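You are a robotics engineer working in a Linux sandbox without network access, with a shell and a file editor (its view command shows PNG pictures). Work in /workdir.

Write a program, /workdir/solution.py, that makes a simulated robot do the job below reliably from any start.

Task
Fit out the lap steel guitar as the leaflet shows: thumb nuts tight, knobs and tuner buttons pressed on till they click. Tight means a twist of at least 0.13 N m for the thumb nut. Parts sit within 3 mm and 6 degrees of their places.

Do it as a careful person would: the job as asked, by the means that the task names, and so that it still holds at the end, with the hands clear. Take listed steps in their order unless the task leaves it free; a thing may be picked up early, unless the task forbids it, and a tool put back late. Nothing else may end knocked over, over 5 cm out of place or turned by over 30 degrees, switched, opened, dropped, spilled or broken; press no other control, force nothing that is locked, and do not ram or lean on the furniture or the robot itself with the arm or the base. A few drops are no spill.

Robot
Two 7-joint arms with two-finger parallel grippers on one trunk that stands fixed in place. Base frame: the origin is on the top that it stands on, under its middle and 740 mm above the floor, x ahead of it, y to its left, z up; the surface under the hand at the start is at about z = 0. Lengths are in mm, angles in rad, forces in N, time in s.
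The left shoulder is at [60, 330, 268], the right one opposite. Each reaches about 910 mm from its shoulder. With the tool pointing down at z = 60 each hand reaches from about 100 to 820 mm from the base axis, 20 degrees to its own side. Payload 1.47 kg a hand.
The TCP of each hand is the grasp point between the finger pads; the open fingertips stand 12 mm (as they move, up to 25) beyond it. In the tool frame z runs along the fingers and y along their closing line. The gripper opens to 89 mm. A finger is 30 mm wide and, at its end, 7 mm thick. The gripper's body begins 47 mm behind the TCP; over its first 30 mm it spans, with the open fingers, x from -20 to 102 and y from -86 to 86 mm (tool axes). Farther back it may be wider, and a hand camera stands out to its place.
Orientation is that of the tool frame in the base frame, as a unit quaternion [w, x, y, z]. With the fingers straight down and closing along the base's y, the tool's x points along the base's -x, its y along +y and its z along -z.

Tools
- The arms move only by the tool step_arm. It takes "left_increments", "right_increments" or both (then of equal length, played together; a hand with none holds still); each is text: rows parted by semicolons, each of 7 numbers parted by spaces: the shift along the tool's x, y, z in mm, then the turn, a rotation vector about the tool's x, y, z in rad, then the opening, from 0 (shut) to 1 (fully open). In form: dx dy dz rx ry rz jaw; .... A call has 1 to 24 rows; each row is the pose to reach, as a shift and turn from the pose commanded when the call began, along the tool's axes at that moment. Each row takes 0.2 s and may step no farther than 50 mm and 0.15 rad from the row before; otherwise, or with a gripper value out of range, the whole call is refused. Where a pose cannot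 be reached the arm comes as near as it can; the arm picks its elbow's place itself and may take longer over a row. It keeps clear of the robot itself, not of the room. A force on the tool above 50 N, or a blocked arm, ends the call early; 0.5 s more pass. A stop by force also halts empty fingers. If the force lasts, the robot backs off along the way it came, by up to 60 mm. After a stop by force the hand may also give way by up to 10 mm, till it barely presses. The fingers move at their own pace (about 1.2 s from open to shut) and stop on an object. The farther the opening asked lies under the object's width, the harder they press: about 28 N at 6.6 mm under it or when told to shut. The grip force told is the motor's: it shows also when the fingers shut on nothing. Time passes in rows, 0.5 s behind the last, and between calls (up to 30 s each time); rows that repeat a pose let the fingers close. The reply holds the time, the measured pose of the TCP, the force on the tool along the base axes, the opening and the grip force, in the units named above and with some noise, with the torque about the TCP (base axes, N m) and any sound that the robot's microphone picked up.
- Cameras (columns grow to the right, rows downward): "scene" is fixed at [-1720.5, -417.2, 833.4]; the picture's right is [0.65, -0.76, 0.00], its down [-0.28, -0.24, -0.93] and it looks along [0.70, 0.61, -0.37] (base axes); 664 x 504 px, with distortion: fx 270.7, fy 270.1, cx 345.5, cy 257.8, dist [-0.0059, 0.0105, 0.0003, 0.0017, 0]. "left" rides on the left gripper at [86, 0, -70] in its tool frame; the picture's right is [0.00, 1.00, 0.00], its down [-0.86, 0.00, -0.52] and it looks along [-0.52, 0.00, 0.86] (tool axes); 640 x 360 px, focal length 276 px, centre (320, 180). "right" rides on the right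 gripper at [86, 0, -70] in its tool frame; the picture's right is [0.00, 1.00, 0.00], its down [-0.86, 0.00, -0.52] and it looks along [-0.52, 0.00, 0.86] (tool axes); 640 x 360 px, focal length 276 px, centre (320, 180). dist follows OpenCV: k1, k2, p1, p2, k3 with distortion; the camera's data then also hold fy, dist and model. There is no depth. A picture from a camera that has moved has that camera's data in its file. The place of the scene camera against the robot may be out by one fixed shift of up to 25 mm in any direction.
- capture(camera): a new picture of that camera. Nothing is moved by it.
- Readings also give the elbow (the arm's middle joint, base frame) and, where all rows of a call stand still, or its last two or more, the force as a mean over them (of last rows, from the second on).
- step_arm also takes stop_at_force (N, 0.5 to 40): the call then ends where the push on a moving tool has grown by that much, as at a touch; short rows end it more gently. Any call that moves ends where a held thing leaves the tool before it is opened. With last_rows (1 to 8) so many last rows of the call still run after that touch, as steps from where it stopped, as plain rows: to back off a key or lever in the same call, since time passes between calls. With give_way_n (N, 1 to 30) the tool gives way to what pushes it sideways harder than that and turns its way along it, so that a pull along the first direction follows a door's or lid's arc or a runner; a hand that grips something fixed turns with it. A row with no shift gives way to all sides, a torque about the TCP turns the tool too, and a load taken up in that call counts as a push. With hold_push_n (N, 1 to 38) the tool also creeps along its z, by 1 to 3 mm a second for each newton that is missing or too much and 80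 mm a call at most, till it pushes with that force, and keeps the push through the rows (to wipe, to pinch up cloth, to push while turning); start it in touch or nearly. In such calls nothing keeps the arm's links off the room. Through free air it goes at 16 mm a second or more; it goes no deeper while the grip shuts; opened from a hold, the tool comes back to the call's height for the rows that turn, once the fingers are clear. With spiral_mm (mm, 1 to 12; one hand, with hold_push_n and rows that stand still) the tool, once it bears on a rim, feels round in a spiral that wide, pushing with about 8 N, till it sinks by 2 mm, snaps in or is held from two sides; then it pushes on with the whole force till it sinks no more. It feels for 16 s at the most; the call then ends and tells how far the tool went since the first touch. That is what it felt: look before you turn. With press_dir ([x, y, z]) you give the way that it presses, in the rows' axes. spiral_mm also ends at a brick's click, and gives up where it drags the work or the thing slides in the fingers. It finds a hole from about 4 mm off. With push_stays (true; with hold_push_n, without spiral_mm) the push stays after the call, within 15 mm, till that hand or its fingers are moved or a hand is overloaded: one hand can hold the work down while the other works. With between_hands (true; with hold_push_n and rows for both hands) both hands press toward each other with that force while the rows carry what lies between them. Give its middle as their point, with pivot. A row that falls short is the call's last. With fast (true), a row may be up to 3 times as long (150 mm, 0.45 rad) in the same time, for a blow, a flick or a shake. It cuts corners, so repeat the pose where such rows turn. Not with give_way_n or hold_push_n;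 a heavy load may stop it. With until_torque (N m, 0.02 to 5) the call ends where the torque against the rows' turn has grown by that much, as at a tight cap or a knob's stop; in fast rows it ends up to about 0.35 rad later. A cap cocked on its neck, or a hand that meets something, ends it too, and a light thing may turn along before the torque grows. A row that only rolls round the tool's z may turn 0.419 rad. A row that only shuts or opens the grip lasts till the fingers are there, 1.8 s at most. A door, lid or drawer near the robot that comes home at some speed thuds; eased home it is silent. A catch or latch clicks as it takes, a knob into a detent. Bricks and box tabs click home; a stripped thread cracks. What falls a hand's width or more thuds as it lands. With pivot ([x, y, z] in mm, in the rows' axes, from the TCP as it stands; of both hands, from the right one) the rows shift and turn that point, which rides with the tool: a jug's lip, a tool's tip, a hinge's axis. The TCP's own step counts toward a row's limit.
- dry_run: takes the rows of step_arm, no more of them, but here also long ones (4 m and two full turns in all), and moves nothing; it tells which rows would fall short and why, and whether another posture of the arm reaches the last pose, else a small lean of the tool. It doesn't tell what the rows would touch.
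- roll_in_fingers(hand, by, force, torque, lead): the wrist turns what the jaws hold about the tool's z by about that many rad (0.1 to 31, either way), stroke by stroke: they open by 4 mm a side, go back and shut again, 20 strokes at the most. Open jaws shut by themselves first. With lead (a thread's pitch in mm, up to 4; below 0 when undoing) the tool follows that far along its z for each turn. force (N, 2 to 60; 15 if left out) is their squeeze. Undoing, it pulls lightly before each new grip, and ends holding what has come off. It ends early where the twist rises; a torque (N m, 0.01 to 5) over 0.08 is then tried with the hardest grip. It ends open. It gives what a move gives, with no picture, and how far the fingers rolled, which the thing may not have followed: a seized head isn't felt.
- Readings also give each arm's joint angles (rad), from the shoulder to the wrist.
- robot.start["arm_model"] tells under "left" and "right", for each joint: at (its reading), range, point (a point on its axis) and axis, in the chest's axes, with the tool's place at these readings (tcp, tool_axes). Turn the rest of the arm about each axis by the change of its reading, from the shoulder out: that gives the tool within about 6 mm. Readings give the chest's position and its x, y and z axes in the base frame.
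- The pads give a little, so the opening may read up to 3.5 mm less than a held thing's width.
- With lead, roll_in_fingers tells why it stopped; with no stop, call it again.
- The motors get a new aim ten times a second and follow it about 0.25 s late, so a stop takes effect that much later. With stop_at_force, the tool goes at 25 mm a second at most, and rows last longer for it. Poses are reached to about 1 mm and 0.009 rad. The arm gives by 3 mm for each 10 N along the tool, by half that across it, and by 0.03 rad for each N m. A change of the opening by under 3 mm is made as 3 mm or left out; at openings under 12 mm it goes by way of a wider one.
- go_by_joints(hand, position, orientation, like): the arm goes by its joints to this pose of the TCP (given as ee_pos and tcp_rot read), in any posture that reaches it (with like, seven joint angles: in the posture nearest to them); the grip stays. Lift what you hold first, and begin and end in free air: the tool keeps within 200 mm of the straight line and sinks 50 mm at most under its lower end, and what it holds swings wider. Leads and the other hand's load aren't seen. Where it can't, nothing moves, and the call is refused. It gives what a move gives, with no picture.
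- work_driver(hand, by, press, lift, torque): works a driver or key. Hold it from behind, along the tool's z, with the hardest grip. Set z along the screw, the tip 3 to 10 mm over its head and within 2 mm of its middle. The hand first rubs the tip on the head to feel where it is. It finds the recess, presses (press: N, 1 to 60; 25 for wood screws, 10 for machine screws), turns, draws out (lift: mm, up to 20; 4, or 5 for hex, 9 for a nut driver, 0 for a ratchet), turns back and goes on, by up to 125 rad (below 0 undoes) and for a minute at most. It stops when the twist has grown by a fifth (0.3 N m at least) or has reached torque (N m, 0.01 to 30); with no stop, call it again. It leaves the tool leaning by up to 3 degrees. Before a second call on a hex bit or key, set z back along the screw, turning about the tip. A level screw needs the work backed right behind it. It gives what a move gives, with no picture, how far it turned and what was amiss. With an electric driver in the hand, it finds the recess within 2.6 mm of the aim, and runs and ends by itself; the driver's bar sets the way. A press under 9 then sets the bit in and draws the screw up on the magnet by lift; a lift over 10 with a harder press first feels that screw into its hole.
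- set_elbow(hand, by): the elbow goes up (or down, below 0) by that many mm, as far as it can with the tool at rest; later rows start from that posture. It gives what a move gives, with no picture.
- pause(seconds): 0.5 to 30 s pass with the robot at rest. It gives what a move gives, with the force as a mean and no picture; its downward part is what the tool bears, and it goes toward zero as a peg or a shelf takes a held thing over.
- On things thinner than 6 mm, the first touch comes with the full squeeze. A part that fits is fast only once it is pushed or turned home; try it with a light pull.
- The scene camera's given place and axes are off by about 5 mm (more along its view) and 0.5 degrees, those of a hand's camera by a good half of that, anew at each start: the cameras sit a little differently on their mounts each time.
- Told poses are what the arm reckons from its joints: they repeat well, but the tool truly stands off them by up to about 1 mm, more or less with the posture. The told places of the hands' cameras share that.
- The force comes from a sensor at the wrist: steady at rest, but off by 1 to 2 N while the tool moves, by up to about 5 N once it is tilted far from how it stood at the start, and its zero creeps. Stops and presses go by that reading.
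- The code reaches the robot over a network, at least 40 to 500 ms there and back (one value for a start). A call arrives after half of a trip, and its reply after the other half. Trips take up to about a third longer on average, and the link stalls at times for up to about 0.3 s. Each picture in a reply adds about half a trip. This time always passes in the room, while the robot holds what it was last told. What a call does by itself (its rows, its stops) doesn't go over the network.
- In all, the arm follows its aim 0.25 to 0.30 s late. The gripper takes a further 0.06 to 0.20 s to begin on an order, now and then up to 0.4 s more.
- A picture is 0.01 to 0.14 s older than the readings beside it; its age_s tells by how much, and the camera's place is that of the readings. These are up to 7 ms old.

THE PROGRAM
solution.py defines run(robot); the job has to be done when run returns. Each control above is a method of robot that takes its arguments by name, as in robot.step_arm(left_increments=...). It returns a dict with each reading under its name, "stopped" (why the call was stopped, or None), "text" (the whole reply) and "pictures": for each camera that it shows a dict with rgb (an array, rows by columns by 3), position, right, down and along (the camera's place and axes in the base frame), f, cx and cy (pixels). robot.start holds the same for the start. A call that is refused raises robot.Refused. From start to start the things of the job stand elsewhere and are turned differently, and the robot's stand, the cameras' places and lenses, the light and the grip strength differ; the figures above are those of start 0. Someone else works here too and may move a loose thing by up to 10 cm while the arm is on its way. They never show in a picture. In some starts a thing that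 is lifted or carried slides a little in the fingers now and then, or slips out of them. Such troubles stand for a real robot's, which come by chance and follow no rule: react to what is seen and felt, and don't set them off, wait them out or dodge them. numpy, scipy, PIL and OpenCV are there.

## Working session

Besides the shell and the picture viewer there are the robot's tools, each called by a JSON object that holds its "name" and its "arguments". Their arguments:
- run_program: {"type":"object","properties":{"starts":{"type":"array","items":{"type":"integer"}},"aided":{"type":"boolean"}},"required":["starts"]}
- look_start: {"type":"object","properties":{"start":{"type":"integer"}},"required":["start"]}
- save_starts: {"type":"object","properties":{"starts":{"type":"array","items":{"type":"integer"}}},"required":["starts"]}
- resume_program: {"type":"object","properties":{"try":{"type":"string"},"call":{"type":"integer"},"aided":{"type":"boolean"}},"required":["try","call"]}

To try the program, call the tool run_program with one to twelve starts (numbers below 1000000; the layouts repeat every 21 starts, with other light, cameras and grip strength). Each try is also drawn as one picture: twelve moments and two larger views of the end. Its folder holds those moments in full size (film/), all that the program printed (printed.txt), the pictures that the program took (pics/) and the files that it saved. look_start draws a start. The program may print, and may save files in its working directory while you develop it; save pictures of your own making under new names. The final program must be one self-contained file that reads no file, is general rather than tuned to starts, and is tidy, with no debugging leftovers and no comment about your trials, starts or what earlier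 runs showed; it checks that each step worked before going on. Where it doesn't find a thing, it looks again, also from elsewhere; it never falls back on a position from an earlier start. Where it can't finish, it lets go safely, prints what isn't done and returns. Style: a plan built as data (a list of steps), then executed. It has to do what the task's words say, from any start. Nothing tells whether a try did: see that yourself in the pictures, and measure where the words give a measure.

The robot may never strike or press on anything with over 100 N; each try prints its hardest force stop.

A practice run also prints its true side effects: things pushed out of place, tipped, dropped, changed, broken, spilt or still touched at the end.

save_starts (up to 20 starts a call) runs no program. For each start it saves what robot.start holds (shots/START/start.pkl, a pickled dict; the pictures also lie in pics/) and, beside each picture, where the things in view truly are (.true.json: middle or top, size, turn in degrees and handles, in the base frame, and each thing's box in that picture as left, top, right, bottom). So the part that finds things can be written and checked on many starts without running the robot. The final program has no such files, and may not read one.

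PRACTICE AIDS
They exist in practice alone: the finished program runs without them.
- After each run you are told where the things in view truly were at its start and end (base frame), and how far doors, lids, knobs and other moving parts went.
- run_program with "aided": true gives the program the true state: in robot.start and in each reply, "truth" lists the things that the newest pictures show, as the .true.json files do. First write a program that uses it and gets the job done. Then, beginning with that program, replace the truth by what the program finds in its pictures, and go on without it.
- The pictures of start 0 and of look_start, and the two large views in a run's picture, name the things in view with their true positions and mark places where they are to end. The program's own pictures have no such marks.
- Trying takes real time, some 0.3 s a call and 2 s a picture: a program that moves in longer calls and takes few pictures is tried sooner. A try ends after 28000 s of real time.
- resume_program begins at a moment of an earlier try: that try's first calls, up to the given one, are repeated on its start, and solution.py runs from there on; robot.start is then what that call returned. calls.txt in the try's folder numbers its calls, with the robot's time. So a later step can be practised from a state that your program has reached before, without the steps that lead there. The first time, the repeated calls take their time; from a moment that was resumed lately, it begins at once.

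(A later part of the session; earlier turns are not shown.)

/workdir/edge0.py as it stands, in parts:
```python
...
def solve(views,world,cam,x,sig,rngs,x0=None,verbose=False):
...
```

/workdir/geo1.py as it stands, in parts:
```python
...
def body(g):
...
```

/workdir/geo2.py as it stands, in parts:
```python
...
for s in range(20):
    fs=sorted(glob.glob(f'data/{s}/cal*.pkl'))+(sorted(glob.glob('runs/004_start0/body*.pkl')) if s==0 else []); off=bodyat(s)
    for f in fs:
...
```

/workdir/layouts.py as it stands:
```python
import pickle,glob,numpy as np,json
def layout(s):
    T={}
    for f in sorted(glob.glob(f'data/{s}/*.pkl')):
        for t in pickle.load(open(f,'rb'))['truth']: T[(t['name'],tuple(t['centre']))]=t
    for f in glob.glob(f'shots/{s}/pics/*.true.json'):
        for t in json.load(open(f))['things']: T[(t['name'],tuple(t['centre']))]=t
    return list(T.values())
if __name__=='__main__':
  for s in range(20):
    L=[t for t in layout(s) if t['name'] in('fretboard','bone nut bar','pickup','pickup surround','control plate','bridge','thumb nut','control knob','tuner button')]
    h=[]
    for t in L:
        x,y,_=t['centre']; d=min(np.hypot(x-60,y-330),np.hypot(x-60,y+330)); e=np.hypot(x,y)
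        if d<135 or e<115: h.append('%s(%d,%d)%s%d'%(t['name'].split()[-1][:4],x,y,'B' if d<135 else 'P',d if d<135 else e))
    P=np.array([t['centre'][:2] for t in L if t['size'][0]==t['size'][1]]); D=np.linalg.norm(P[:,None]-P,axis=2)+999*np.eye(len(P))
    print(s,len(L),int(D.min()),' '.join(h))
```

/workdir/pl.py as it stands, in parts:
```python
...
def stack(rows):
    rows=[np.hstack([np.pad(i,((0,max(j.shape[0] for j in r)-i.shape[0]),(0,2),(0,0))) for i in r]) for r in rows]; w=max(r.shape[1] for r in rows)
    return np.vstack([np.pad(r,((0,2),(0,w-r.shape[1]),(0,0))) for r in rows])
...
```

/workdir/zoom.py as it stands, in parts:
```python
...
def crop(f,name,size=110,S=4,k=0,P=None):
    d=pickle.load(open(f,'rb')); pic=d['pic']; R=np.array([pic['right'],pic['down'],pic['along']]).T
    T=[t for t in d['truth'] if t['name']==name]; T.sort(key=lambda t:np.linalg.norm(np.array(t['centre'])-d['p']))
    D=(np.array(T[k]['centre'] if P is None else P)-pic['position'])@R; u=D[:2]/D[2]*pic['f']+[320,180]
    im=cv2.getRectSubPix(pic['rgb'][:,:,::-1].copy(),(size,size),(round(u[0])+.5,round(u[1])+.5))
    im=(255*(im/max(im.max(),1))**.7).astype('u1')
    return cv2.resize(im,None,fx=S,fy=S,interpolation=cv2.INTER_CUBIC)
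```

```bash
mkdir -p /workdir/src; cd /workdir; cat > src/a_geometry.py <<'E'
"""Fits out the lap steel guitar with two arms and their hand cameras.

The job is the list PLAN. Every thing is known by its shape alone: it is found by its colour and placed exactly by
laying its edges over the pictures. Lengths are in mm, forces in N, and angles in degrees unless a name says rad.
"""
import math
from dataclasses import dataclass, field

import cv2
import numpy as np
from scipy.spatial.transform import Rotation

# ------------------------------------------------------------------------------------------------------- poses

UP = np.array([0.0, 0.0, 1.0])


def frame(axes, place):
    T = np.eye(4)
    T[:3, :3], T[:3, 3] = axes, place
    return T


def pose(x=0, y=0, z=0, yaw=0, pitch=0, roll=0):
    return frame(Rotation.from_euler("ZYX", [yaw, pitch, roll], degrees=True).as_matrix(), [x, y, z])


def inverse(T):
    return frame(T[:3, :3].T, -T[:3, :3].T @ T[:3, 3])


def apply(T, points):
    return np.asarray(points, float) @ T[:3, :3].T + T[:3, 3]


def shifted(T, by):
    return frame(T[:3, :3], T[:3, 3] + by)


def nudged(T, step, about):
    """T after a shift step[:3] and a turn step[3:] (rotation vector, rad) about the given point."""
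    turn = Rotation.from_rotvec(step[3:]).as_matrix()
    return frame(turn @ T[:3, :3], turn @ (T[:3, 3] - about) + about + step[:3])


def rotation_rad(T):
    return Rotation.from_matrix(T[:3, :3]).as_rotvec()


def angle_between(a, b):
    return math.degrees(math.acos(np.clip(np.dot(a, b), -1, 1)))


def yaw_of(T):
    return math.degrees(math.atan2(T[1, 0], T[0, 0]))


def tool_pose(x, y, z, heading, lean=0):
    """Fingers down, with the camera on the side of `heading` and the wrist leaning that way by `lean`."""
    return pose(x, y, z, heading, lean, 180)


# ------------------------------------------------------------------------------------------------------ solids
# A solid is a row: its axes (9), middle (3), half sizes (3) and the radius of its upright corners (1).


def solid(T, size, radius=0):
    return np.r_[T[:3, :3].ravel(), T[:3, 3], np.divide(size, 2), radius][None]


def block(x, y, bottom, top, length, width, radius=0, yaw=0):
    return solid(pose(x, y, (bottom + top) / 2, yaw), [length, width, top - bottom], radius)


def post(x, y, bottom, top, radius):
    return block(x, y, bottom, top, 2 * radius, 2 * radius, radius)


def joined(*groups):
    return np.vstack([np.zeros((0, 16)), *groups])


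def placed(T, solids):
    axes = (T[:3, :3] @ solids[:, :9].reshape(-1, 3, 3)).reshape(-1, 9)
    return np.hstack([axes, apply(T, solids[:, 9:12]), solids[:, 12:]])


def in_solid_axes(solids, points):
    return (points[None] - solids[:, None, 9:12]) @ solids[:, :9].reshape(-1, 3, 3)


def distances(solids, points):
    """The signed distance from each solid (rows) to each point (columns)."""
    radius = solids[:, 15:]
    x, y, z = np.moveaxis(np.abs(in_solid_axes(solids, points)) - solids[:, None, 12:15], 2, 0)

    def corner(a, b):
        return np.hypot(np.maximum(a, 0), np.maximum(b, 0)) + np.minimum(np.maximum(a, b), 0)

    return corner(corner(x + radius, y + radius) - radius, z)


def clearance(solids, points, limit=30.0):
    """The least distance between the solids and the points, told up to the limit."""
    middle = (points.min(0) + points.max(0)) / 2
    near = distances(solids, middle[None])[:, 0] < np.linalg.norm(points - middle, axis=1).max() + limit
    return float(distances(solids[near], points).min(initial=limit))


def hidden(solids, points, eye, margin=0.5):
    """Which points the solids hide from the eye. Round solids count as eight-sided."""
    sides = np.array([[1, 0, 0], [0, 1, 0], [0, 0, 1], [0.7071, 0.7071, 0], [0.7071, -0.7071, 0]]).T
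    slant = (solids[:, 12:14].sum(1) - 2 * solids[:, 15]) * 0.7071 + solids[:, 15]
    half = np.column_stack([solids[:, 12:15], slant, slant])[:, None] + margin
    start = in_solid_axes(solids, eye[None]) @ sides
    way = in_solid_axes(solids, points) @ sides - start + 1e-9
    a, b = (-half - start) / way, (half - start) / way
    enters, leaves = np.minimum(a, b).max(2), np.maximum(a, b).min(2)
    return ((enters < leaves) & (leaves > 0) & (enters < 1 - 2 / np.linalg.norm(points - eye, axis=1))).any(0)


def skin(solids, most=7, spacing=4.0):
    """Points spread over the surfaces of the solids."""
    points = []
    for row in solids:
        half, radius = row[12:15], row[15]
        counts = np.clip(np.ceil(2 * half / spacing).astype(int) + 1, 2, most)
        grid = np.stack(np.meshgrid(*[np.linspace(-1, 1, n) for n in counts]), -1).reshape(-1, 3)
        grid = grid[np.abs(grid).max(1) > 0.999] * half
        over = np.sign(grid[:, :2]) * np.maximum(np.abs(grid[:, :2]) - (half[:2] - radius), 0)
        grid[:, :2] -= over * np.maximum(1 - radius / (np.linalg.norm(over, axis=1, keepdims=True) + 1e-9), 0)
        points.append(grid @ row[:9].reshape(3, 3).T + row[9:12])
    return np.vstack(points)


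# ------------------------------------------------------------------------------------------------------- edges
# An edge point is a row: its place (3), its direction (3), the normals of the two faces that meet there (6),
# whether it shows only on the outline (1), and whether it bounds a dark (1) or a bright (-1) mark, or neither (0).

DARK, BRIGHT = 1, -1


def line(a, b, faces=(UP, UP), outline=0, mark=0, gap=2.5):
    a, b = np.array(a, float), np.array(b, float)
    length = np.linalg.norm(b - a)
    count = max(2, round(length / gap))
    along = 0.06 + 0.88 * (np.arange(count)[:, None] + 0.5) / count
    return np.hstack([a + along * (b - a), np.tile(np.r_[(b - a) / length, *faces, outline, mark], (count, 1))])


def polygon(corners, z, mark=0, gap=2.5):
    """A flat figure that faces up, with its corners counterclockwise."""
    return np.vstack([line([*a, z], [*b, z], mark=mark, gap=gap) for a, b in zip(corners, np.roll(corners, -1, 0))])


def corners_of(x, y, length, width):
    return np.array([[1, -1], [1, 1], [-1, 1], [-1, -1]]) * [length / 2, width / 2] + [x, y]


def stripe(x, z, length, width, mark, gap):
    """The two long sides of a thin line that runs along y."""
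    ends = corners_of(x, 0, width, length)
    return np.vstack([line([*ends[i], z], [*ends[i + 1], z], mark=mark, gap=gap) for i in (0, 2)])


def box(length, width, bottom, top, gap=2.5):
    """The twelve edges of a box; the long ones are sampled more thinly, so that the ends have a say."""
    corners = corners_of(0, 0, length, width)
    normals = [[1, 0, 0], [0, 1, 0], [-1, 0, 0], [0, -1, 0]]
    edges = []
    for i, (a, b) in enumerate(zip(corners, np.roll(corners, -1, 0))):
        step = gap * (1.5 if i % 2 else 0.8)
        edges += [line([*a, top], [*b, top], (normals[i], UP), gap=step),
                  line([*a, bottom], [*b, bottom], (normals[i], -UP), gap=step),
                  line([*a, bottom], [*a, top], (normals[i], normals[i - 1]), outline=1, gap=gap)]
    return np.vstack(edges)


def ring(x, y, z, radius, count=12, faces=((0, 1), (0, 1)), outline=0, mark=0):
    """A level circle; each face's normal is given as (outward, up)."""
    angle = (np.arange(count) + 0.5) * 2 * np.pi / count
    out = np.column_stack([np.cos(angle), np.sin(angle), 0 * angle])
    return np.hstack([[x, y, z] + radius * out, np.cross(UP, out), *[out * a + UP * b for a, b in faces],
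                      np.tile([outline, mark], (count, 1))])


def flank(x, y, low, high, gap=1.5, facets=24):
    """The outline of a cone's side between two (radius, height) points."""
    def out(i):
        return np.array([math.cos(2 * math.pi * i / facets), math.sin(2 * math.pi * i / facets), 0])

    def normal(i):
        return out(i) * (high[1] - low[1]) + UP * (low[0] - high[0])

    return np.vstack([line([x, y, low[1]] + low[0] * out(i), [x, y, high[1]] + high[0] * out(i),
                           (normal(i - 0.5), normal(i + 0.5)), outline=1, gap=gap) for i in range(facets)])


def turned(*profile):
    """The edges of a round part, from its (radius, height) profile, bottom to top."""
    steps = list(zip(profile, profile[1:]))
    normals = [(0, -1)] + [(b[1] - a[1], a[0] - b[0]) for a, b in steps] + [(0, 1)]
    rings = [ring(0, 0, z, r, 32, normals[i:i + 2], outline=0 < i < len(steps)) for i, (r, z) in enumerate(profile)]
    return np.vstack(rings + [flank(0, 0, a, b) for a, b in steps if b[1] - a[1] > 2])


def moved(T, edges):
    turned_vectors = (edges[:, :12].reshape(-1, 3) @ T[:3, :3].T).reshape(-1, 12)
    turned_vectors[:, :3] += T[:3, 3]
    return np.hstack([turned_vectors, edges[:, 12:]])


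# -------------------------------------------------------------------------------------------------------- hand

FULL_OPENING = 88.8
FINGER_HALF_WIDTH = 15
CAMERA = pose(86, 0, -70, 90, 0, -31.15)


def fingertip(opening):
    """How far the fingertips stand beyond the TCP."""
    return math.sqrt(55 ** 2 - (35.5 - (FULL_OPENING - opening) / 2) ** 2) - 30


def finger_solids(opening):
    """The fingers and their links, in the tool frame."""
    tip, solids = fingertip(opening), []
    base = np.array([opening / 2 + 9, tip - 41])
    knuckle = np.array([48 + 0.32 * opening, -38 - 0.36 * opening]) + [-3, 0]
    link, (y, z) = knuckle - base, (knuckle + base) / 2
    for side in (-1, 1):
        solids += [block(0, side * (opening / 2 + 3.5), tip - 11, tip, 2 * FINGER_HALF_WIDTH, 7),
                   block(0, side * (opening / 2 + 6), tip - 44, tip - 11, 2 * FINGER_HALF_WIDTH + 1, 12),
                   solid(pose(0, side * y, z, roll=side * math.degrees(math.atan2(link[1], link[0]))),
                         [19, np.linalg.norm(link) + 20, 20])]
    return joined(*solids)


PALM = joined(block(0, 0, -100, -47, 62, 102, 12), block(0, 0, -165, -100, 76, 102, 25),
              block(-45, 0, -122, -85, 26, 36), solid(pose(92, 0, -83, pitch=-31), [32, 32, 32]),
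              block(55, 0, -110, -92, 60, 30), post(0, 0, -270, -165, 41))
E
cat > src/c_vision.py <<'E'


# ------------------------------------------------------------------------------------------------------ vision


def sample(image, pixels, method=cv2.INTER_LINEAR):
    return cv2.remap(image, pixels.astype("f4"), None, method)


class View:
    """A picture of a hand camera, prepared for comparing shapes with it."""

    def __init__(self, arm, picture):
        self.arm = arm
        rgb = picture["rgb"].astype("f4")
        self.size = np.array(rgb.shape[1::-1])
        self.focal, self.centre = picture["f"], np.array([picture["cx"], picture["cy"]]) - 0.5
        axes = Rotation.from_matrix(np.array([picture[k] for k in ("right", "down", "along")]).T).as_matrix()
        self.told = frame(axes, picture["position"]) @ inverse(CAMERA)
        self.fingers = finger_solids(arm.opening)
        self.tone = cv2.GaussianBlur(np.sqrt(rgb + 6), (0, 0), 0.6)
        red, green, blue = cv2.split(np.log(cv2.GaussianBlur(rgb, (0, 0), 0.7) + 8))
        self.colour = cv2.merge([red - green, green - blue, green])
        across, down = (cv2.Sobel(self.tone, -1, *order) / 8 for order in ((1, 0), (0, 1)))
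        a, b, c = (across ** 2).sum(2), (down ** 2).sum(2), (across * down).sum(2)
        self.grain = cv2.GaussianBlur(cv2.merge([a - b, 2 * c]) / (a + b + 0.1)[..., None], (0, 0), 1.0)

    @property
    def tool(self):
        return shifted(self.told, -self.arm.camera_bias)

    @property
    def camera(self):
        return self.tool @ self.arm.mount

    def project(self, points):
        local = apply(inverse(self.camera), points)
        return local[..., :2] / np.maximum(local[..., 2:], 1) * self.focal + self.centre

    def pixel_rates(self, points, about):
        """How the pixels of the points move with a shift, and with a turn about the given point: (n, 2, 6)."""
        camera = self.camera
        local = apply(inverse(camera), points)
        shift = (camera[:3, :2].T - (local[:, :2] / local[:, 2:])[..., None] * camera[:3, 2])
        shift *= self.focal / local[:, 2, None, None]
        return np.concatenate([shift, np.cross((points - about)[:, None], shift)], 2)

    def shows(self, points, others):
        """Which points lie in the picture with nothing before them."""
        pixels = self.project(points)
        seen = ((pixels > 6) & (pixels < self.size - 7)).all(1)
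        seen[seen] = ~hidden(joined(others, placed(self.tool, self.fingers)), points[seen], self.camera[:3, 3])
        return seen

    def visible(self, edges, others):
        sight = self.camera[:3, 3] - edges[:, :3]
        first, second = (edges[:, 6:9] * sight).sum(1) > 0, (edges[:, 9:12] * sight).sum(1) > 0
        side_on = np.linalg.norm(np.cross(edges[:, 3:6], sight), axis=1) > 0.2 * np.linalg.norm(sight, axis=1)
        edges = edges[np.where(edges[:, 12] > 0, first != second, first | second) & side_on]
        return edges[self.shows(edges[:, :3], others)]

    def across(self, edges):
        """The pixels of the edge points, and the unit normals of the edges there."""
        pixels = self.project(edges[:, :3])
        way = self.project(edges[:, :3] + 0.1 * edges[:, 3:6]) - pixels
        return pixels, way[:, ::-1] * [-1, 1] / (np.linalg.norm(way, axis=1, keepdims=True) + 1e-12)

    def match(self, edges, reach, about):
        """For each edge point: how far off (px) the picture's edge lies, how clear it is, and the point's rates."""
        if not len(edges):
            return np.zeros(0), np.zeros(0), np.zeros((0, 6))
        pixels, normals = self.across(edges)
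        steps = np.arange(-reach - 1, reach + 1.01, 0.25)
        scan = pixels[:, None] + normals[:, None] * steps[:, None]
        along = normals[:, None, ::-1] * [1, -1]
        profile = sum(sample(self.tone, scan + along * side, cv2.INTER_CUBIC) for side in (-0.7, 0, 0.7)) / 3
        change = profile[:, 6:] - profile[:, :-6]
        slope, steps = np.linalg.norm(change, axis=2), steps[4:-4]
        before, here, after = slope[:, :-2], slope[:, 1:-1], slope[:, 2:]
        peak = (here > before) & (here >= after) & (change[:, 1:-1].sum(2) * edges[:, 13:] >= 0)
        best = np.arange(len(edges)), (peak * here * np.exp(-0.5 * (steps / reach) ** 2)).argmax(1)
        fine = 0.5 * (after[best] - before[best]) / np.maximum(2 * here[best] - before[best] - after[best], 1e-6)
        clear = peak[best] * here[best] ** 2 / (here[best] ** 2 + 0.6 ** 2)
        rates = np.einsum("ni,nij->nj", normals, self.pixel_rates(edges[:, :3], about))
        return steps[best[1]] + 0.25 * np.clip(fine, -1, 1), clear, rates

    def likeness(self, colour):
        """Per pixel, from 0 to 1, how well it agrees with a range of colours told against the table's."""
        low, high = np.array(colour, "f4").T + self.arm.table_colour
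        excess = np.maximum(np.maximum(low - self.colour, self.colour - high), 0) / np.float32([0.03, 0.05, 0.15])
        return np.exp(-0.5 * (excess ** 2).sum(2))

    def uncovered(self, others):
        """Per pixel, 1 where neither the fingers nor the given solids are."""
        mask = np.ones(self.size[::-1], "f4")
        for row in joined(others, placed(self.tool, self.fingers)):
            points = skin(row[None], 5 if row[15] else 3)
            points = points[apply(inverse(self.camera), points)[:, 2] > 10]
            if len(points) > 2:
                cv2.fillConvexPoly(mask, cv2.convexHull(np.int32(self.project(points).round())), 0)
        return mask


@dataclass
class Sighting:
    pose: np.ndarray
    fit: float = 0.0  # the share of the edges in view that the pictures bear out
    share: float = 0.0  # the number of edge points in view, against those of the whole shape
    colour: float = 0.0

    @property
    def score(self):
        return self.fit * min(1.0, self.share / 0.5) * min(1.0, 0.3 + 1.4 * self.colour)


SCATTER = np.vstack([np.zeros(6), np.random.default_rng(0).uniform(-2, 2, (1500, 6))])


def edge_weights(miss, clear, reach):
    return clear / (1 + (miss / (0.2 * reach + 0.1)) ** 2) / 0.5 ** 2


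def locate(shape, guess, views, others, spread, axes=np.eye(3)):
    """Lays a shape's edges over the views. `spread` tells how far the guess may be off along and about `axes`."""
    spread = np.multiply(spread, [1, 1, 1] + [math.pi / 180] * 3)
    to_world = np.kron(np.eye(2), axes) * spread
    middle = apply(guess, shape.middle)

    agreement, count = np.zeros(len(SCATTER)), 0
    for view in views:
        edges = view.visible(moved(guess, shape.edges), others)
        edges = edges[::len(edges) // 160 + 1]
        if len(edges):
            pixels, (nx, ny) = view.across(edges)[0], view.across(edges)[1].T
            moves = np.moveaxis(view.pixel_rates(edges[:, :3], middle) @ to_world @ SCATTER.T, 2, 0)
            grain = sample(view.grain, pixels + moves)
            agreement += grain[..., 0] @ (nx * nx - ny * ny) + grain[..., 1] @ (2 * nx * ny)
            count += len(edges)
    if count < 12:
        return Sighting(guess)
    x = SCATTER[np.argmax(agreement / count - 0.004 * (SCATTER ** 2).sum(1))].copy()

    for reach in (3, 2.5, 2, 1.5, 1.5):
        T = nudged(guess, to_world @ x, middle)
        if reach > 2:
            seen = [view.visible(moved(T, shape.edges), others) for view in views]
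            seen = [moved(inverse(T), edges) for edges in seen]
        found = [view.match(moved(T, edges), reach, apply(T, shape.middle)) for view, edges in zip(views, seen)]
        miss, clear, rates = (np.concatenate(column) for column in zip(*found))
        rates, step = rates @ to_world, np.zeros(6)
        for _ in range(4):
            weights = edge_weights(miss - rates @ step, clear, reach) * min(1, 60 / (len(miss) + 1))
            step = np.linalg.solve(rates.T @ (weights[:, None] * rates) + np.eye(6), rates.T @ (weights * miss) - x)
        x += step
    T = nudged(guess, to_world @ x, middle)
    fit = (clear * np.exp(-0.5 * ((miss - rates @ step) / 0.7) ** 2)).sum() / max(len(miss), 1)
    return Sighting(T, fit, len(miss) / shape.edges_in_view, colour_match(shape, T, views, others))


def colour_match(shape, T, views, others):
    """How well the pictures have the shape's colour where it would be."""
    points, values = apply(T, shape.core), [np.zeros(0)]
    for view in views:
        seen = points[view.shows(points, others)]
        if len(seen):
            values.append(sample(view.likeness(shape.colour), view.project(seen)[None])[0])
    values = np.concatenate(values)
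    return values.sum() / max(len(values), 1)


def patches(shape, rest, views, masks, area, count):
    """Where in the area (x0, y0, x1, y1) the colour has the outline of the shape when that lies as `rest`."""
    step = max(1.5, shape.size[0] / 130, shape.size[1] / 130)
    middle = apply(rest, shape.middle)
    grid = np.stack(np.meshgrid(np.arange(area[0], area[2], step), np.arange(area[1], area[3], step), middle[2]), -1)
    grid = grid[:, :, 0]
    evidence, weight = 0, 0.3
    for view, mask in zip(views, masks):
        pixels = view.project(grid)
        evidence, weight = evidence + sample(view.likeness(shape.colour) * mask, pixels), weight + sample(mask, pixels)
    evidence = evidence / weight

    length = max(shape.size)
    ticks = np.arange(-(length / 2 + 20) // step, (length / 2 + 20) // step + 2) * step
    ticks -= ticks.mean()
    disc = np.stack(np.meshgrid(ticks, ticks, middle[2]), -1)[:, :, 0]
    gap = distances(placed(shifted(rest, [-middle[0], -middle[1], 0]), shape.solids), disc.reshape(-1, 3)).min(0)
    inside, around = gap < 0, (gap > 4) & (gap < 10 + 2 * step)
    stencil = (inside / inside.sum() - 0.7 * around / around.sum()).reshape(disc.shape[:2]).astype("f4")
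    upright = abs(rest[2, 2]) > 0.9
    turns = [0] if shape.round and upright else np.arange(0, shape.repeat or 180, max(1.5, 250 / length))
    best, yaws = np.full(evidence.shape, -1.0, "f4"), np.zeros(evidence.shape)
    for yaw in turns:
        turn = cv2.getRotationMatrix2D(((len(ticks) - 1) / 2,) * 2, -yaw, 1)
        score = cv2.filter2D(evidence, -1, cv2.warpAffine(stencil, turn, stencil.shape), borderType=cv2.BORDER_CONSTANT)
        yaws[score > best] = yaw
        best = np.maximum(best, score)

    guesses = []
    while len(guesses) < count and best.max() > 0.12:
        row, column = np.unravel_index(best.argmax(), best.shape)
        guess = pose(*grid[row, column, :2], 0, yaws[row, column]) @ shifted(rest, [-middle[0], -middle[1], 0])
        guesses.append(guess)
        cv2.circle(best, (int(column), int(row)), int(max(10, min(shape.size[:2]) / 2) / step), -1, -1)
    return guesses


def calibrate(body, guess, views, others):
    """Finds the body and the true place of each camera on its hand together, from views of it from many sides."""
    arms = list({view.arm.side: view.arm for view in views}.values())
    spread = np.r_[[10, 10, 0.02, 1e-5, 1e-5, 0.05], np.tile([3, 3, 5, 0.005, 0.005, 0.005], len(arms))]
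    spread = np.r_[spread, np.tile([0.3, 0.3, 0.3, 0.001, 0.001, 0.001], len(views))]
    x, T = np.zeros(len(spread)), guess
    for reach in (4, 3, 3, 2, 2, 1.5, 1.5, 1.5):
        normal, pull = np.diag(spread ** -2.0), -x / spread ** 2
        for i, view in enumerate(views):
            camera, own = view.camera, 6 + 6 * len(arms) + 6 * i
            edges = view.visible(moved(T, body.edges), others)
            miss, clear, rates = view.match(edges, reach, camera[:3, 3])
            rows = np.zeros((len(miss), len(x)))
            rows[:, :3], rows[:, 3:6] = rates[:, :3], rates[:, 3:] + np.cross(camera[:3, 3] - T[:3, 3], rates[:, :3])
            for start in (6 + 6 * arms.index(view.arm), own):
                rows[:, start:start + 6] = -rates @ np.kron(np.eye(2), camera[:3, :3])
            weights = edge_weights(miss - rows[:, own:own + 6] @ x[own:own + 6], clear, reach)
            normal += rows.T @ (weights[:, None] * rows)
            pull += rows.T @ (weights * (miss - rows[:, own:own + 6] @ x[own:own + 6]))
        step = np.linalg.solve(normal, pull)
        x += step
        T = nudged(T, step[:6], T[:3, 3])
        for arm, change in zip(arms, step[6:].reshape(-1, 6)):
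            arm.mount = arm.mount @ nudged(np.eye(4), change, np.zeros(3))
    return T
E
cat > src/b_shapes.py <<'E'


# ------------------------------------------------------------------------------------------------------ shapes
# A part's origin is the middle of its underside and its x runs along it. The body's y runs toward its head.
# A colour is a range of log(red / green), of log(green / blue) and of log(green), each less that of the table.

CREAM = [(-0.30, -0.10), (-0.35, 0.0), (-0.5, 1.0)]
STEEL = [(-0.35, -0.10), (-0.50, -0.05), (-1.0, 1.0)]
BLACK = [(-0.35, -0.08), (-0.50, -0.08), (-3.0, -0.5)]
BRASS = [(-0.15, 0.14), (0.35, 2.0), (-1.0, 1.0)]
MAROON = [(-0.03, 0.45), (-0.45, -0.03), (-2.0, -0.5)]
MAHOGANY = [(0.17, 0.50), (0.10, 0.60), (-0.9, 0.3)]


@dataclass
class Shape:
    name: str
    size: tuple
    colour: list
    edges: np.ndarray
    solids: np.ndarray
    repeat: int = 180  # the turn about z after which it looks the same; 0 if it is round
    grip_height: float = 0.0  # the fingertips stay this far above its underside
    stand: np.ndarray = None  # the rest that it is laid out on, if any

    def __post_init__(self):
        self.round = self.repeat == 0
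        self.middle = np.array([0, 0, self.size[2] / 2])
        cloud = np.random.default_rng(0).uniform(-0.5, 0.5, (3000, 3)) * self.size + self.middle
        self.core = cloud[distances(self.solids, cloud).min(0) < -min(2.0, self.size[2] / 3)][:60]
        self.skin = skin(self.solids, 25)
        first, second = (self.edges[:, i:i + 3] @ [0.53, 0.07, 0.85] > 0 for i in (6, 9))
        self.edges_in_view = np.where(self.edges[:, 12] > 0, first != second, first | second).sum()


def stand(span, width):
    return joined(block(0, 0, 0, 9, span, 9), *[block(end * span / 2, 0, 0, 12, 10, width) for end in (-1, 1)])


def fretboard_edges():
    frets = 212.5 - 578.5 * (1 - 2 ** (-np.arange(22) / 12))
    inlays = [(n, 0) for n in (3, 5, 7, 9, 15, 17, 19)] + [(12, -13), (12, 13)]
    diamond = np.array([[G['dx'], 0], [0, G['dy']], [-G['dx'], 0], [0, -G['dy']]])
    return np.vstack([box(G['fl'], G['fw'], 0, G['fh'], 6), *[stripe(x, G['fz'], 54, G['ft'], BRIGHT, 11) for x in G['f0'] - G['fs'] * (1 - 2 ** (-np.arange(1, 22) / 12))],
                      *[polygon(diamond + [(frets[n - 1] + frets[n]) / 2, y], 6, BRIGHT, 5) for n, y in inlays],
                      *[ring(x, 0, 6, G['fr'], 8, mark=DARK) for x in (162.5, -147.5)]])
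E
echo
```

```text
(no output)
```

```bash
cd /workdir; cat > src/b_shapes.py <<'E'


# ------------------------------------------------------------------------------------------------------ shapes
# A part's origin is the middle of its underside and its x runs along it. The body's y runs toward its head.
# A colour is a range of log(red / green), of log(green / blue) and of log(green), each less that of the table.

CREAM = [(-0.30, -0.10), (-0.35, 0.0), (-0.5, 1.0)]
STEEL = [(-0.35, -0.10), (-0.50, -0.05), (-1.0, 1.0)]
BLACK = [(-0.35, -0.08), (-0.50, -0.08), (-3.0, -0.5)]
BRASS = [(-0.15, 0.14), (0.35, 2.0), (-1.0, 1.0)]
MAROON = [(-0.03, 0.45), (-0.45, -0.03), (-2.0, -0.5)]
MAHOGANY = [(0.17, 0.50), (0.10, 0.60), (-0.9, 0.3)]


@dataclass(eq=False)
class Shape:
    name: str
    size: tuple
    colour: list
    edges: np.ndarray
    solids: np.ndarray
    repeat: int = 180  # the turn about z after which it looks the same; 0 if it is round
    grip_height: float = 0.0  # the fingertips stay this far above its underside
    stand: np.ndarray = None  # the rest that it is laid out on, if any

    def __post_init__(self):
        self.round = self.repeat == 0
        self.middle = np.array([0, 0, self.size[2] / 2])
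        cloud = np.random.default_rng(0).uniform(-0.5, 0.5, (3000, 3)) * self.size + self.middle
        self.core = cloud[distances(self.solids, cloud).min(0) < -min(2.0, self.size[2] / 3)][:60]
        self.skin = skin(self.solids, 25)
        first, second = (self.edges[:, i:i + 3] @ [0.53, 0.07, 0.85] > 0 for i in (6, 9))
        self.edges_in_view = np.where(self.edges[:, 12] > 0, first != second, first | second).sum()


def stand(span, width):
    return joined(block(0, 0, 0, 9, span, 9), *[block(end * span / 2, 0, 0, 12, 10, width) for end in (-1, 1)])
E
cat > devshapes.py <<'E'
# parametric shapes for fitting
import numpy as np
exec(open('src/a_geometry.py').read()+open('src/b_shapes.py').read()+open('src/c_vision.py').read())
np.set_printoptions(suppress=True,precision=2,linewidth=170)
OUT=np.array([(0,-379),(45,-379),(62,-376),(75,-366),(82,-351),(83,-335),(83,-200),(82,-180),(76,-155),(65,-125),(52,-95),(42,-70),(38,-50),(36,0),(34,220),(36,240),(40,258),(41,275),(41,360),(38,373),(28,379),(0,379)],float)
def outline_edges(half,zt=39,zb=1):
    c=np.vstack([half[1:-1],half[1:-1][::-1]*[-1,1]]); E=[]
    for a,b in zip(c,np.roll(c,-1,0)):
        n=np.array([b[1]-a[1],a[0]-b[0],0]); E+=[line([*a,z],[*b,z],(n,s*UP),outline=1,gap=12) for z,s in((zt,1),(zb,-1))]
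    return np.vstack(E)
def body_edges():
    E=[ring(10*i-25,-363.1,40,2,8,mark=DARK) for i in range(6)]
    E+=[polygon(corners_of(0,-273,70.9,22.7),40),polygon(corners_of(0,245,58.6,8.5),40)]
    E+=[line([-15,y,40],[15,y,40]) for y in(271,371)]
    for s in(-1,1):
        E.append(flank(s*30,-337,(2.55,46),(2.55,56),2.5))
        for y in(285,321,357): E+=[polygon(corners_of(s*28,y,17.9,20.1),48),flank(s*28,y,(2.3,52),(2.3,57))]
    for y in(-217,-277): E+=[flank(64,y,(2.85,45),(2.85,52),2),ring(64,y,56.2,1.85,8)]
    for y in(195,-115): E+=[ring(0,y,40,2.75,10,((1,0),(1,0))),ring(0,y,46,1.85,8)]
    return np.vstack(E)
BODY_SOLIDS=joined(block(0,-270,0,40,168,220,35),block(0,90,0,40,76,580,10),block(0,315,0,40,84,130,18),*[block(s*31,-125,0,40,60,150,yaw=s*21.5) for s in(-1,1)],
   *[post(s*30,-337,40,60,2.6) for s in(-1,1)],*[post(64,y,40,56,3) for y in(-217,-277)],*[post(0,y,40,46,3) for y in(195,-115)],
   *[block(s*28,321,40,48,18,92) for s in(-1,1)],*[post(s*28,y,48,60,2.4) for s in(-1,1) for y in(285,321,357)])
def mkbody(half=OUT): return Shape('body',(168,760,40),MAHOGANY,np.vstack([body_edges(),outline_edges(half)]),BODY_SOLIDS,360)
def fret(g):
    frets = g['f0'] - g['fs'] * (1 - 2 ** (-np.arange(22) / 12))
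    inlays = [(n, 0) for n in (3, 5, 7, 9, 15, 17, 19)] + [(12, -g['d12']), (12, g['d12'])]
    diamond = np.array([[1, 0], [0, 1], [-1, 0], [0, -1]])*[g['dx'],g['dy']]
    return np.vstack([box(g['l'], g['w'], 0, g['h'], 6.1), *[stripe(x, g['fz'], 54, g['ft'], BRIGHT, 11) for x in frets[1:]],
                      *[polygon(diamond + [(frets[n - 1] + frets[n]) / 2, y], g['h'], BRIGHT, 6) for n, y in inlays],
                      *[ring(x, 0, g['h'], g['r'], 8, mark=DARK) for x in (g['h1'], g['h2'])]])
P={}
P['fretboard']=(dict(l=410,w=58,h=6,f0=212.5,fs=578.5,d12=13,dx=5,dy=9,fz=6.3,ft=1.8,r=3.2,h1=162.5,h2=-147.5),fret,(410,58,6),BLACK,360,{'l','h'})
P['bone nut bar']=(dict(l=57.8,w=7.8,b=0.3,h=22.8,t=0.8,s=10),lambda g:np.vstack([box(g['l'],g['w'],g['b'],g['h']),*[stripe((i-2.5)*g['s'],g['h']+.2,6,g['t'],DARK,2) for i in range(6)]]),(58,8,23),CREAM,180,set())
P['pickup']=(dict(l=69.5,w=21.5,b=0.3,h=28.6,r=2.7,s=10,p=29),lambda g:np.vstack([box(g['l'],g['w'],g['b'],g['h'],3.1),*[ring((i-2.5)*g['s'],0,g['p'],g['r'],10,mark=BRIGHT) for i in range(6)]]),(70,22,29),BLACK,180,set())
P['pickup surround']=(dict(l=87.8,w=41.8,b=0.2,h=8.8,il=71,iw=23),lambda g:np.vstack([box(g['l'],g['w'],g['b'],g['h'],3.1),polygon(corners_of(0,0,g['il'],g['iw']),g['h'],gap=3.1)]),(88,42,9),CREAM,180,set())
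P['control plate']=(dict(l=104,w=28,b=0.2,h=3.9,r=3.5,s=30),lambda g:np.vstack([box(g['l'],g['w'],g['b'],g['h'],3.1),*[ring(s*g['s'],0,g['h'],g['r'],14) for s in(-1,1)]]),(104,28,4),STEEL,180,set())
P['bridge']=(dict(l=84,w=26,b=0.2,h=12,r=3.3,s=30,sl=38.5,sw=9.5),lambda g:np.vstack([box(g['l'],g['w'],g['b'],g['h'],3.1),*[ring(s*g['s'],0,g['h'],g['r'],14) for s in(-1,1)],polygon(corners_of(0,0,g['sl'],g['sw']),g['h'],gap=4)]),(84,26,17),STEEL,180,set())
P['thumb nut']=(dict(r=8.8,b=0.5,z1=13.2,rt=8.3,h=14,hole=2.7),lambda g:np.vstack([turned((g['r'],g['b']),(g['r'],g['z1']),(g['rt'],g['h'])),ring(0,0,g['h'],g['hole'],16,mark=DARK)]),(18,18,14),BRASS,0,set())
P['control knob']=(dict(r0=11.2,b=0.3,r1=11.2,z1=15.5,rt=10,h=18),lambda g:turned((g['r0'],g['b']),(g['r1'],g['z1']),(g['rt'],g['h'])),(23,23,18),MAROON,0,set())
P['tuner button']=(dict(r0=6.8,r=8,z0=4.2,z1=15.3,rt=6.3,h=19),lambda g:turned((g['r0'],0),(g['r'],g['z0']),(g['r'],g['z1']),(g['rt'],g['h'])),(16,16,19),CREAM,0,{'h'})
def mk(name,g=None):
    g0,f,size,col,rep,_=P[name]; l,w,h=size
    S=post(0,0,0,h,l/2) if rep==0 else block(0,0,0,h,l,w)
    if name=='pickup surround': S=joined(*[block(s*39.75,0,0,9,8.5,42) for s in(-1,1)],*[block(0,s*16.25,0,9,88,9.5) for s in(-1,1)])
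    if name=='bridge': S=joined(block(0,0,0,12,84,26),block(0,0,12,17,39,8))
    return Shape(name,size,col,f(g or g0),S,rep)
import pickle,glob
class Stub:
    def __init__(s,side): s.side=side; s.opening=88.8; s.camera_bias=np.zeros(3); s.mount=CAMERA.copy(); s.table_colour=np.float32([.28,.38,4.77]); s.b=[]
def load(f,arms):
    d=pickle.load(open(f,'rb')); a=arms[d.get('side') or ('left' if 'L' in f.split('/')[-1] else 'right')]; a.opening=d.get('opening',88.8); v=View(a,d['pic']); v.d=d; v.name=f
    a.b.append(v.told[:3,3]-d['p']); a.camera_bias=np.mean(a.b,0); return v
def truepose(t):
    yaw=t['yaw']+(90 if t['size'][1]>t['size'][0] else 0)+(180 if t['name']=='fretboard' else 0)
    return pose(*t['centre'][:2],t['foot_top_z'][0],yaw)
def draw(v,items,S=3,others=joined()):
    im=cv2.resize(v.d['pic']['rgb'][:,:,::-1],None,fx=S,fy=S,interpolation=cv2.INTER_CUBIC); im=(255*(im/255)**.75).astype('u1')
    for sh,T in items:
        for u in v.project(v.visible(moved(T,sh.edges),others)[:,:3]): cv2.circle(im,tuple(np.int32((u+.5)*S)),1,(0,255,0),-1)
    return im
E
cat > t.py <<'E'
from devshapes import *
import time
from layouts import layout
B=mkbody(); out={}
for s in range(20):
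    arms={k:Stub(k) for k in('left','right')}
    top=[load(f,arms) for f in sorted(glob.glob(f'data/{s}/top*.pkl'))]; cal=[load(f,arms) for f in sorted(glob.glob(f'data/{s}/cal*.pkl'))]
    for a in arms.values():
        g=np.stack(np.meshgrid(np.arange(100,330,6),np.arange(-450,450,6),0),-1).reshape(-1,3)
        a.table_colour=np.median(np.vstack([sample(v.colour,v.project(g[v.shows(g,joined())])[None])[0] for v in top if v.arm is a]),0)
    t=time.time(); masks=[v.uncovered(joined()) for v in top]
    gs=patches(B,pose(),top,masks,(100,-700,760,700),1); t1=time.time()
    true=np.array([x for x in layout(s) if x['name']=='fretboard'][0]['centre'][:2])+[112,-180]
    S=locate(B,gs[0],top,joined(),[6,8,.02,.01,.01,1]); t2=time.time()
    for it in range(2):
      for a in arms.values():
        vs=[v for v in cal if v.arm is a]
        for v in vs[:1]:
            if it==0:
                L=locate(B,S.pose,[v],joined(),[3,3,3,.01,.01,.1]); a.mount=inverse(v.tool)@S.pose@inverse(L.pose)@v.camera
    T=calibrate(B,S.pose,cal+top,joined()); t3=time.time()
    print(s,gs[0][:2,3]-true,round(yaw_of(gs[0]),1),'|',S.pose[:2,3]-true,'%.2f %.2f %.2f %.2f'%(yaw_of(S.pose),S.fit,S.share,S.colour),'|',T[:2,3]-true,round(yaw_of(T),3),[round(locate(B,T,[v],joined(),[.3,.3,.02,.01,.01,.02]).fit,2) for v in cal],np.round([t1-t,t2-t1,t3-t2],1))
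    out[s]=(T,{k:(a.mount,a.camera_bias,a.table_colour) for k,a in arms.items()})
pickle.dump(out,open('cal.pkl','wb'))
E
sed -i 's/\[round(locate/[round(locate/' t.py; timeout 550 python t.py 2>&1 | sed 's/np.float64//g; s/np.float32//g'
```

```text
0 [  2.77 -12.54] 0.0 | [ 0.6  -0.09] -0.37 0.40 3.12 0.81 | [0.16 0.32] -0.015 [(0.77), (0.8), (0.77), (0.74), (0.68), (0.71)] [0.6 0.1 0.2]
1 [  2.77 -12.54] 0.0 | [-1.11  2.45] 0.27 0.42 3.09 0.80 | [-0.48  1.06] 0.103 [(0.78), (0.74), (0.7), (0.7), (0.64), (0.64)] [0.6 0.1 0.3]
2 [  2.77 -18.38] 0.0 | [1.46 0.27] -0.46 0.45 3.11 0.81 | [1.08 0.45] -0.17 [(0.73), (0.71), (0.58), (0.74), (0.69), (0.72)] [0.6 0.1 0.3]
3 [ 0.15 -9.92] 0.0 | [2.88 3.45] -0.21 0.41 3.03 0.70 | [2.62 3.52] -0.064 [(0.72), (0.32), (0.42), (0.58), (0.21), (0.3)] [0.6 0.1 0.3]
4 [  2.77 -12.54] 0.0 | [-0.53  1.01] -0.05 0.39 3.13 0.81 | [-0.07  0.13] 0.047 [(0.77), (0.8), (0.78), (0.72), (0.68), (0.66)] [0.6 0.1 0.3]
5 [ 8.62 -6.69] 0.0 | [3.62 1.55] -0.15 0.38 3.08 0.83 | [2.7  2.27] -0.081 [(0.77), (0.33), (0.42), (0.66), (0.2), (0.32)] [0.6 0.1 0.3]
6 [  2.77 -12.54] 0.0 | [1.16 0.6 ] 0.69 0.42 3.09 0.80 | [1.01 1.55] 0.375 [(0.75), (0.52), (0.4), (0.71), (0.24), (0.37)] [0.7 0.1 0.3]
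7 [  0.15 -15.15] 0.0 | [-0.24 -0.88] 0.28 0.44 3.50 0.72 | [-0.27 -0.06] -0.082 [(0.76), (0.8), (0.77), (0.61), (0.59), (0.57)] [0.7 0.1 0.3]
8 [  2.77 -11.92] 0.0 | [-1.48 -1.56] 0.20 0.32 3.50 0.80 | [-0.51 -0.85] 0.023 [(0.76), (0.75), (0.77), (0.7), (0.69), (0.7)] [0.7 0.1 0.3]
9 [ 0.15 -9.31] 0.0 | [-0.6   2.07] 0.39 0.43 3.50 0.74 | [-0.59  1.78] 0.211 [(0.79), (0.53), (0.49), (0.7), (0.62), (0.59)] [0.7 0.1 0.3]
10 [  2.77 -17.77] 0.0 | [ 1.09 -0.63] 0.05 0.44 3.44 0.80 | [-0.41 -0.11] -0.003 [(0.75), (0.77), (0.7), (0.73), (0.66), (0.73)] [0.6 0.1 0.3]
11 [  2.77 -18.38] 0.0 | [-1.4  -1.69] 0.08 0.43 3.12 0.82 | [-0.49 -0.24] 0.02 [(0.76), (0.77), (0.78), (0.61), (0.65), (0.6)] [0.6 0.1 0.3]
12 [-3.08 -6.08] 0.0 | [-2.14  1.3 ] -0.01 0.52 3.51 0.80 | [-0.4  -0.04] -0.024 [(0.78), (0.81), (0.79), (0.66), (0.65), (0.58)] [0.7 0.1 0.3]
13 [ 2.77 -6.08] 0.0 | [3.28 2.27] -0.08 0.37 3.43 0.81 | [2.49 2.25] -0.059 [(0.64), (0.35), (0.37), (0.69), (0.22), (0.39)] [0.6 0.1 0.3]
14 [ 2.77 -6.08] 0.0 | [-2.4   1.25] 0.24 0.39 3.47 0.78 | [-1.56  0.91] 0.179 [(0.78), (0.5), (0.48), (0.66), (0.61), (0.59)] [0.7 0.1 0.3]
15 [  2.77 -18.38] 0.0 | [ 1.37 -0.23] -0.47 0.49 3.13 0.79 | [0.9  0.15] -0.208 [(0.77), (0.77), (0.72), (0.73), (0.69), (0.74)] [0.7 0.1 0.3]
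16 [  2.77 -11.92] 0.0 | [ 4.09 -0.75] -0.00 0.46 3.42 0.78 | [ 3.13 -1.23] -0.01 [(0.75), (0.22), (0.33), (0.68), (0.17), (0.2)] [0.7 0.1 0.3]
17 [ 2.77 -6.08] 0.0 | [-1.29 -2.9 ] -0.12 0.40 3.51 0.81 | [-1.03 -1.44] -0.055 [(0.77), (0.79), (0.76), (0.68), (0.63), (0.52)] [0.7 0.1 0.3]
18 [  0.15 -15.15] 0.0 | [ 1.54 -5.17] 0.08 0.45 3.55 0.73 | [ 1.58 -4.75] -0.019 [(0.77), (0.48), (0.17), (0.67), (0.29), (0.16)] [0.7 0.1 0.3]
19 [ -3.08 -11.31] 0.0 | [-1.69 -2.  ] -0.08 0.45 3.20 0.73 | [-1.38 -0.98] -0.055 [(0.78), (0.76), (0.78), (0.72), (0.44), (0.41)] [0.7 0.1 0.3]
```

```bash
cd /workdir; python - <<'E'
s=open('src/c_vision.py').read()
s=s[:s.index('def calibrate')]+'''def calibrate(body, T, views, others, doubt):
    """Finds the body and the true place of each camera on its hand together, from views of it from many sides."""
    arms = list({view.arm.side: view.arm for view in views}.values())
    spread = np.r_[[10, 10, 0.02, 1e-5, 1e-5, 0.05], np.tile([3, 3, 5, 0.005, 0.005, 0.005], len(arms))]
    normal, pull = np.diag(spread ** -2.0), np.zeros(len(spread))
    for view in views:
        alone = locate(body, T, [view], others, [doubt] * 3 + [0.1, 0.1, 0.3])
        if alone.fit < 0.3:
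            continue
        camera = view.camera
        edges = view.visible(moved(alone.pose, body.edges), others)
        miss, clear, rates = view.match(edges, 1.5, camera[:3, 3])
        weights = edge_weights(miss, clear, 1.5)
        pixels, normals = view.across(edges)
        miss += ((pixels - view.project(apply(T @ inverse(alone.pose), edges[:, :3]))) * normals).sum(1)
        wobble = np.diag([0.3 ** -2] * 3 + [0.001 ** -2] * 3)
        known = rates.T @ (weights[:, None] * rates)
        keep = wobble @ np.linalg.inv(known + wobble)
        effect, at = np.zeros((6, len(spread))), 6 + 6 * arms.index(view.arm)
        effect[:, :6] = np.eye(6)
        effect[:3, 3:6] = np.cross(np.eye(3), camera[:3, 3] - T[:3, 3]).T
        effect[:, at:at + 6] = -np.kron(np.eye(2), camera[:3, :3])
        normal += effect.T @ keep @ known @ effect
        pull += effect.T @ keep @ rates.T @ (weights * miss)
    step = np.linalg.solve(normal, pull)
    for arm, change in zip(arms, step[6:].reshape(-1, 6)):
        arm.mount = arm.mount @ nudged(np.eye(4), change, np.zeros(3))
    return nudged(T, step[:6], T[:3, 3])
'''
open('src/c_vision.py','w').write(s)
s=open('t.py').read()
a=s.index('    for it in range(2):'); b=s.index('    T=calibrate')
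s=s[:a]+'    T=calibrate(B,S.pose,cal+top,joined(),3.5); T=calibrate(B,T,cal+top,joined(),1); t3=time.time()\n'+s[s.index('    print(s,gs'):]
s=s.replace("[round(locate(B,T,[v],joined(),[.3,.3,.02,.01,.01,.02]).fit,2) for v in cal]","np.array([locate(B,T,[v],joined(),[.3,.3,.02,.01,.01,.02]).fit for v in cal])")
open('t_cal.py','w').write(s)
E
timeout 550 python t_cal.py 2>&1
```

```text
0 [  2.77 -12.54] 0.0 | [ 0.6  -0.09] -0.37 0.40 3.12 0.81 | [0.04 0.12] 0.003 [0.77 0.81 0.77 0.73 0.68 0.7 ] [0.7 0.1 0.6]
1 [  2.77 -12.54] 0.0 | [-1.11  2.45] 0.27 0.42 3.09 0.80 | [0.   0.17] 0.001 [0.78 0.77 0.77 0.71 0.67 0.65] [0.7 0.1 0.6]
2 [  2.77 -18.38] 0.0 | [1.46 0.27] -0.46 0.45 3.11 0.81 | [0.21 0.21] -0.021 [0.75 0.8  0.73 0.75 0.69 0.72] [0.7 0.1 0.6]
3 [ 0.15 -9.92] 0.0 | [2.88 3.45] -0.21 0.41 3.03 0.70 | [-0.27  0.49] -0.015 [0.71 0.75 0.68 0.59 0.61 0.57] [0.7 0.1 0.6]
4 [  2.77 -12.54] 0.0 | [-0.53  1.01] -0.05 0.39 3.13 0.81 | [-0.11  0.16] 0.046 [0.77 0.8  0.78 0.71 0.68 0.64] [0.7 0.1 0.6]
5 [ 8.62 -6.69] 0.0 | [3.62 1.55] -0.15 0.38 3.08 0.83 | [-0.3   0.41] -0.016 [0.79 0.81 0.79 0.72 0.67 0.7 ] [0.7 0.1 0.6]
6 [  2.77 -12.54] 0.0 | [1.16 0.6 ] 0.69 0.42 3.09 0.80 | [ 0.16 -0.11] -0.05 [0.75 0.77 0.74 0.74 0.67 0.73] [0.7 0.1 0.6]
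7 [  0.15 -15.15] 0.0 | [-0.24 -0.88] 0.28 0.44 3.50 0.72 | [-0.32 -0.14] -0.084 [0.76 0.81 0.77 0.6  0.59 0.56] [0.7 0.2 0.6]
8 [  2.77 -11.92] 0.0 | [-1.48 -1.56] 0.20 0.32 3.50 0.80 | [ 0.04 -0.09] -0.045 [0.77 0.77 0.78 0.7  0.7  0.71] [0.7 0.1 0.6]
9 [ 0.15 -9.31] 0.0 | [-0.6   2.07] 0.39 0.43 3.50 0.74 | [-0.34  0.1 ] -0.039 [0.79 0.8  0.77 0.71 0.69 0.68] [0.7 0.1 0.6]
10 [  2.77 -17.77] 0.0 | [ 1.09 -0.63] 0.05 0.44 3.44 0.80 | [-0.45 -0.09] -0.004 [0.75 0.77 0.7  0.72 0.66 0.73] [0.7 0.1 0.6]
11 [  2.77 -18.38] 0.0 | [-1.4  -1.69] 0.08 0.43 3.12 0.82 | [-0.06  0.1 ] 0.028 [0.76 0.78 0.77 0.61 0.65 0.62] [0.7 0.1 0.6]
12 [-3.08 -6.08] 0.0 | [-2.14  1.3 ] -0.01 0.52 3.51 0.80 | [-0.37 -0.01] -0.035 [0.78 0.81 0.79 0.66 0.65 0.59] [0.7 0.1 0.6]
13 [ 2.77 -6.08] 0.0 | [3.28 2.27] -0.08 0.37 3.43 0.81 | [0.35 0.12] -0.062 [0.64 0.68 0.59 0.72 0.69 0.73] [0.7 0.1 0.5]
14 [ 2.77 -6.08] 0.0 | [-2.4   1.25] 0.24 0.39 3.47 0.78 | [-0.29  0.28] -0.001 [0.78 0.8  0.8  0.65 0.62 0.61] [0.6 0.1 0.5]
15 [  2.77 -18.38] 0.0 | [ 1.37 -0.23] -0.47 0.49 3.13 0.79 | [-0.06  0.2 ] -0.052 [0.78 0.79 0.77 0.73 0.7  0.74] [0.7 0.1 0.5]
16 [  2.77 -11.92] 0.0 | [ 4.09 -0.75] -0.00 0.46 3.42 0.78 | [-0.16  0.12] 0.031 [0.79 0.81 0.8  0.72 0.68 0.7 ] [0.7 0.1 0.6]
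17 [ 2.77 -6.08] 0.0 | [-1.29 -2.9 ] -0.12 0.40 3.51 0.81 | [-0.29 -0.01] -0.003 [0.77 0.81 0.78 0.68 0.68 0.63] [0.7 0.1 0.6]
18 [  0.15 -15.15] 0.0 | [ 1.54 -5.17] 0.08 0.45 3.55 0.73 | [-0.26  0.07] -0.034 [0.77 0.81 0.78 0.71 0.69 0.72] [0.7 0.1 0.6]
19 [ -3.08 -11.31] 0.0 | [-1.69 -2.  ] -0.08 0.45 3.20 0.73 | [-0.1   0.36] 0.021 [0.77 0.78 0.79 0.71 0.68 0.72] [0.7 0.1 0.6]
```

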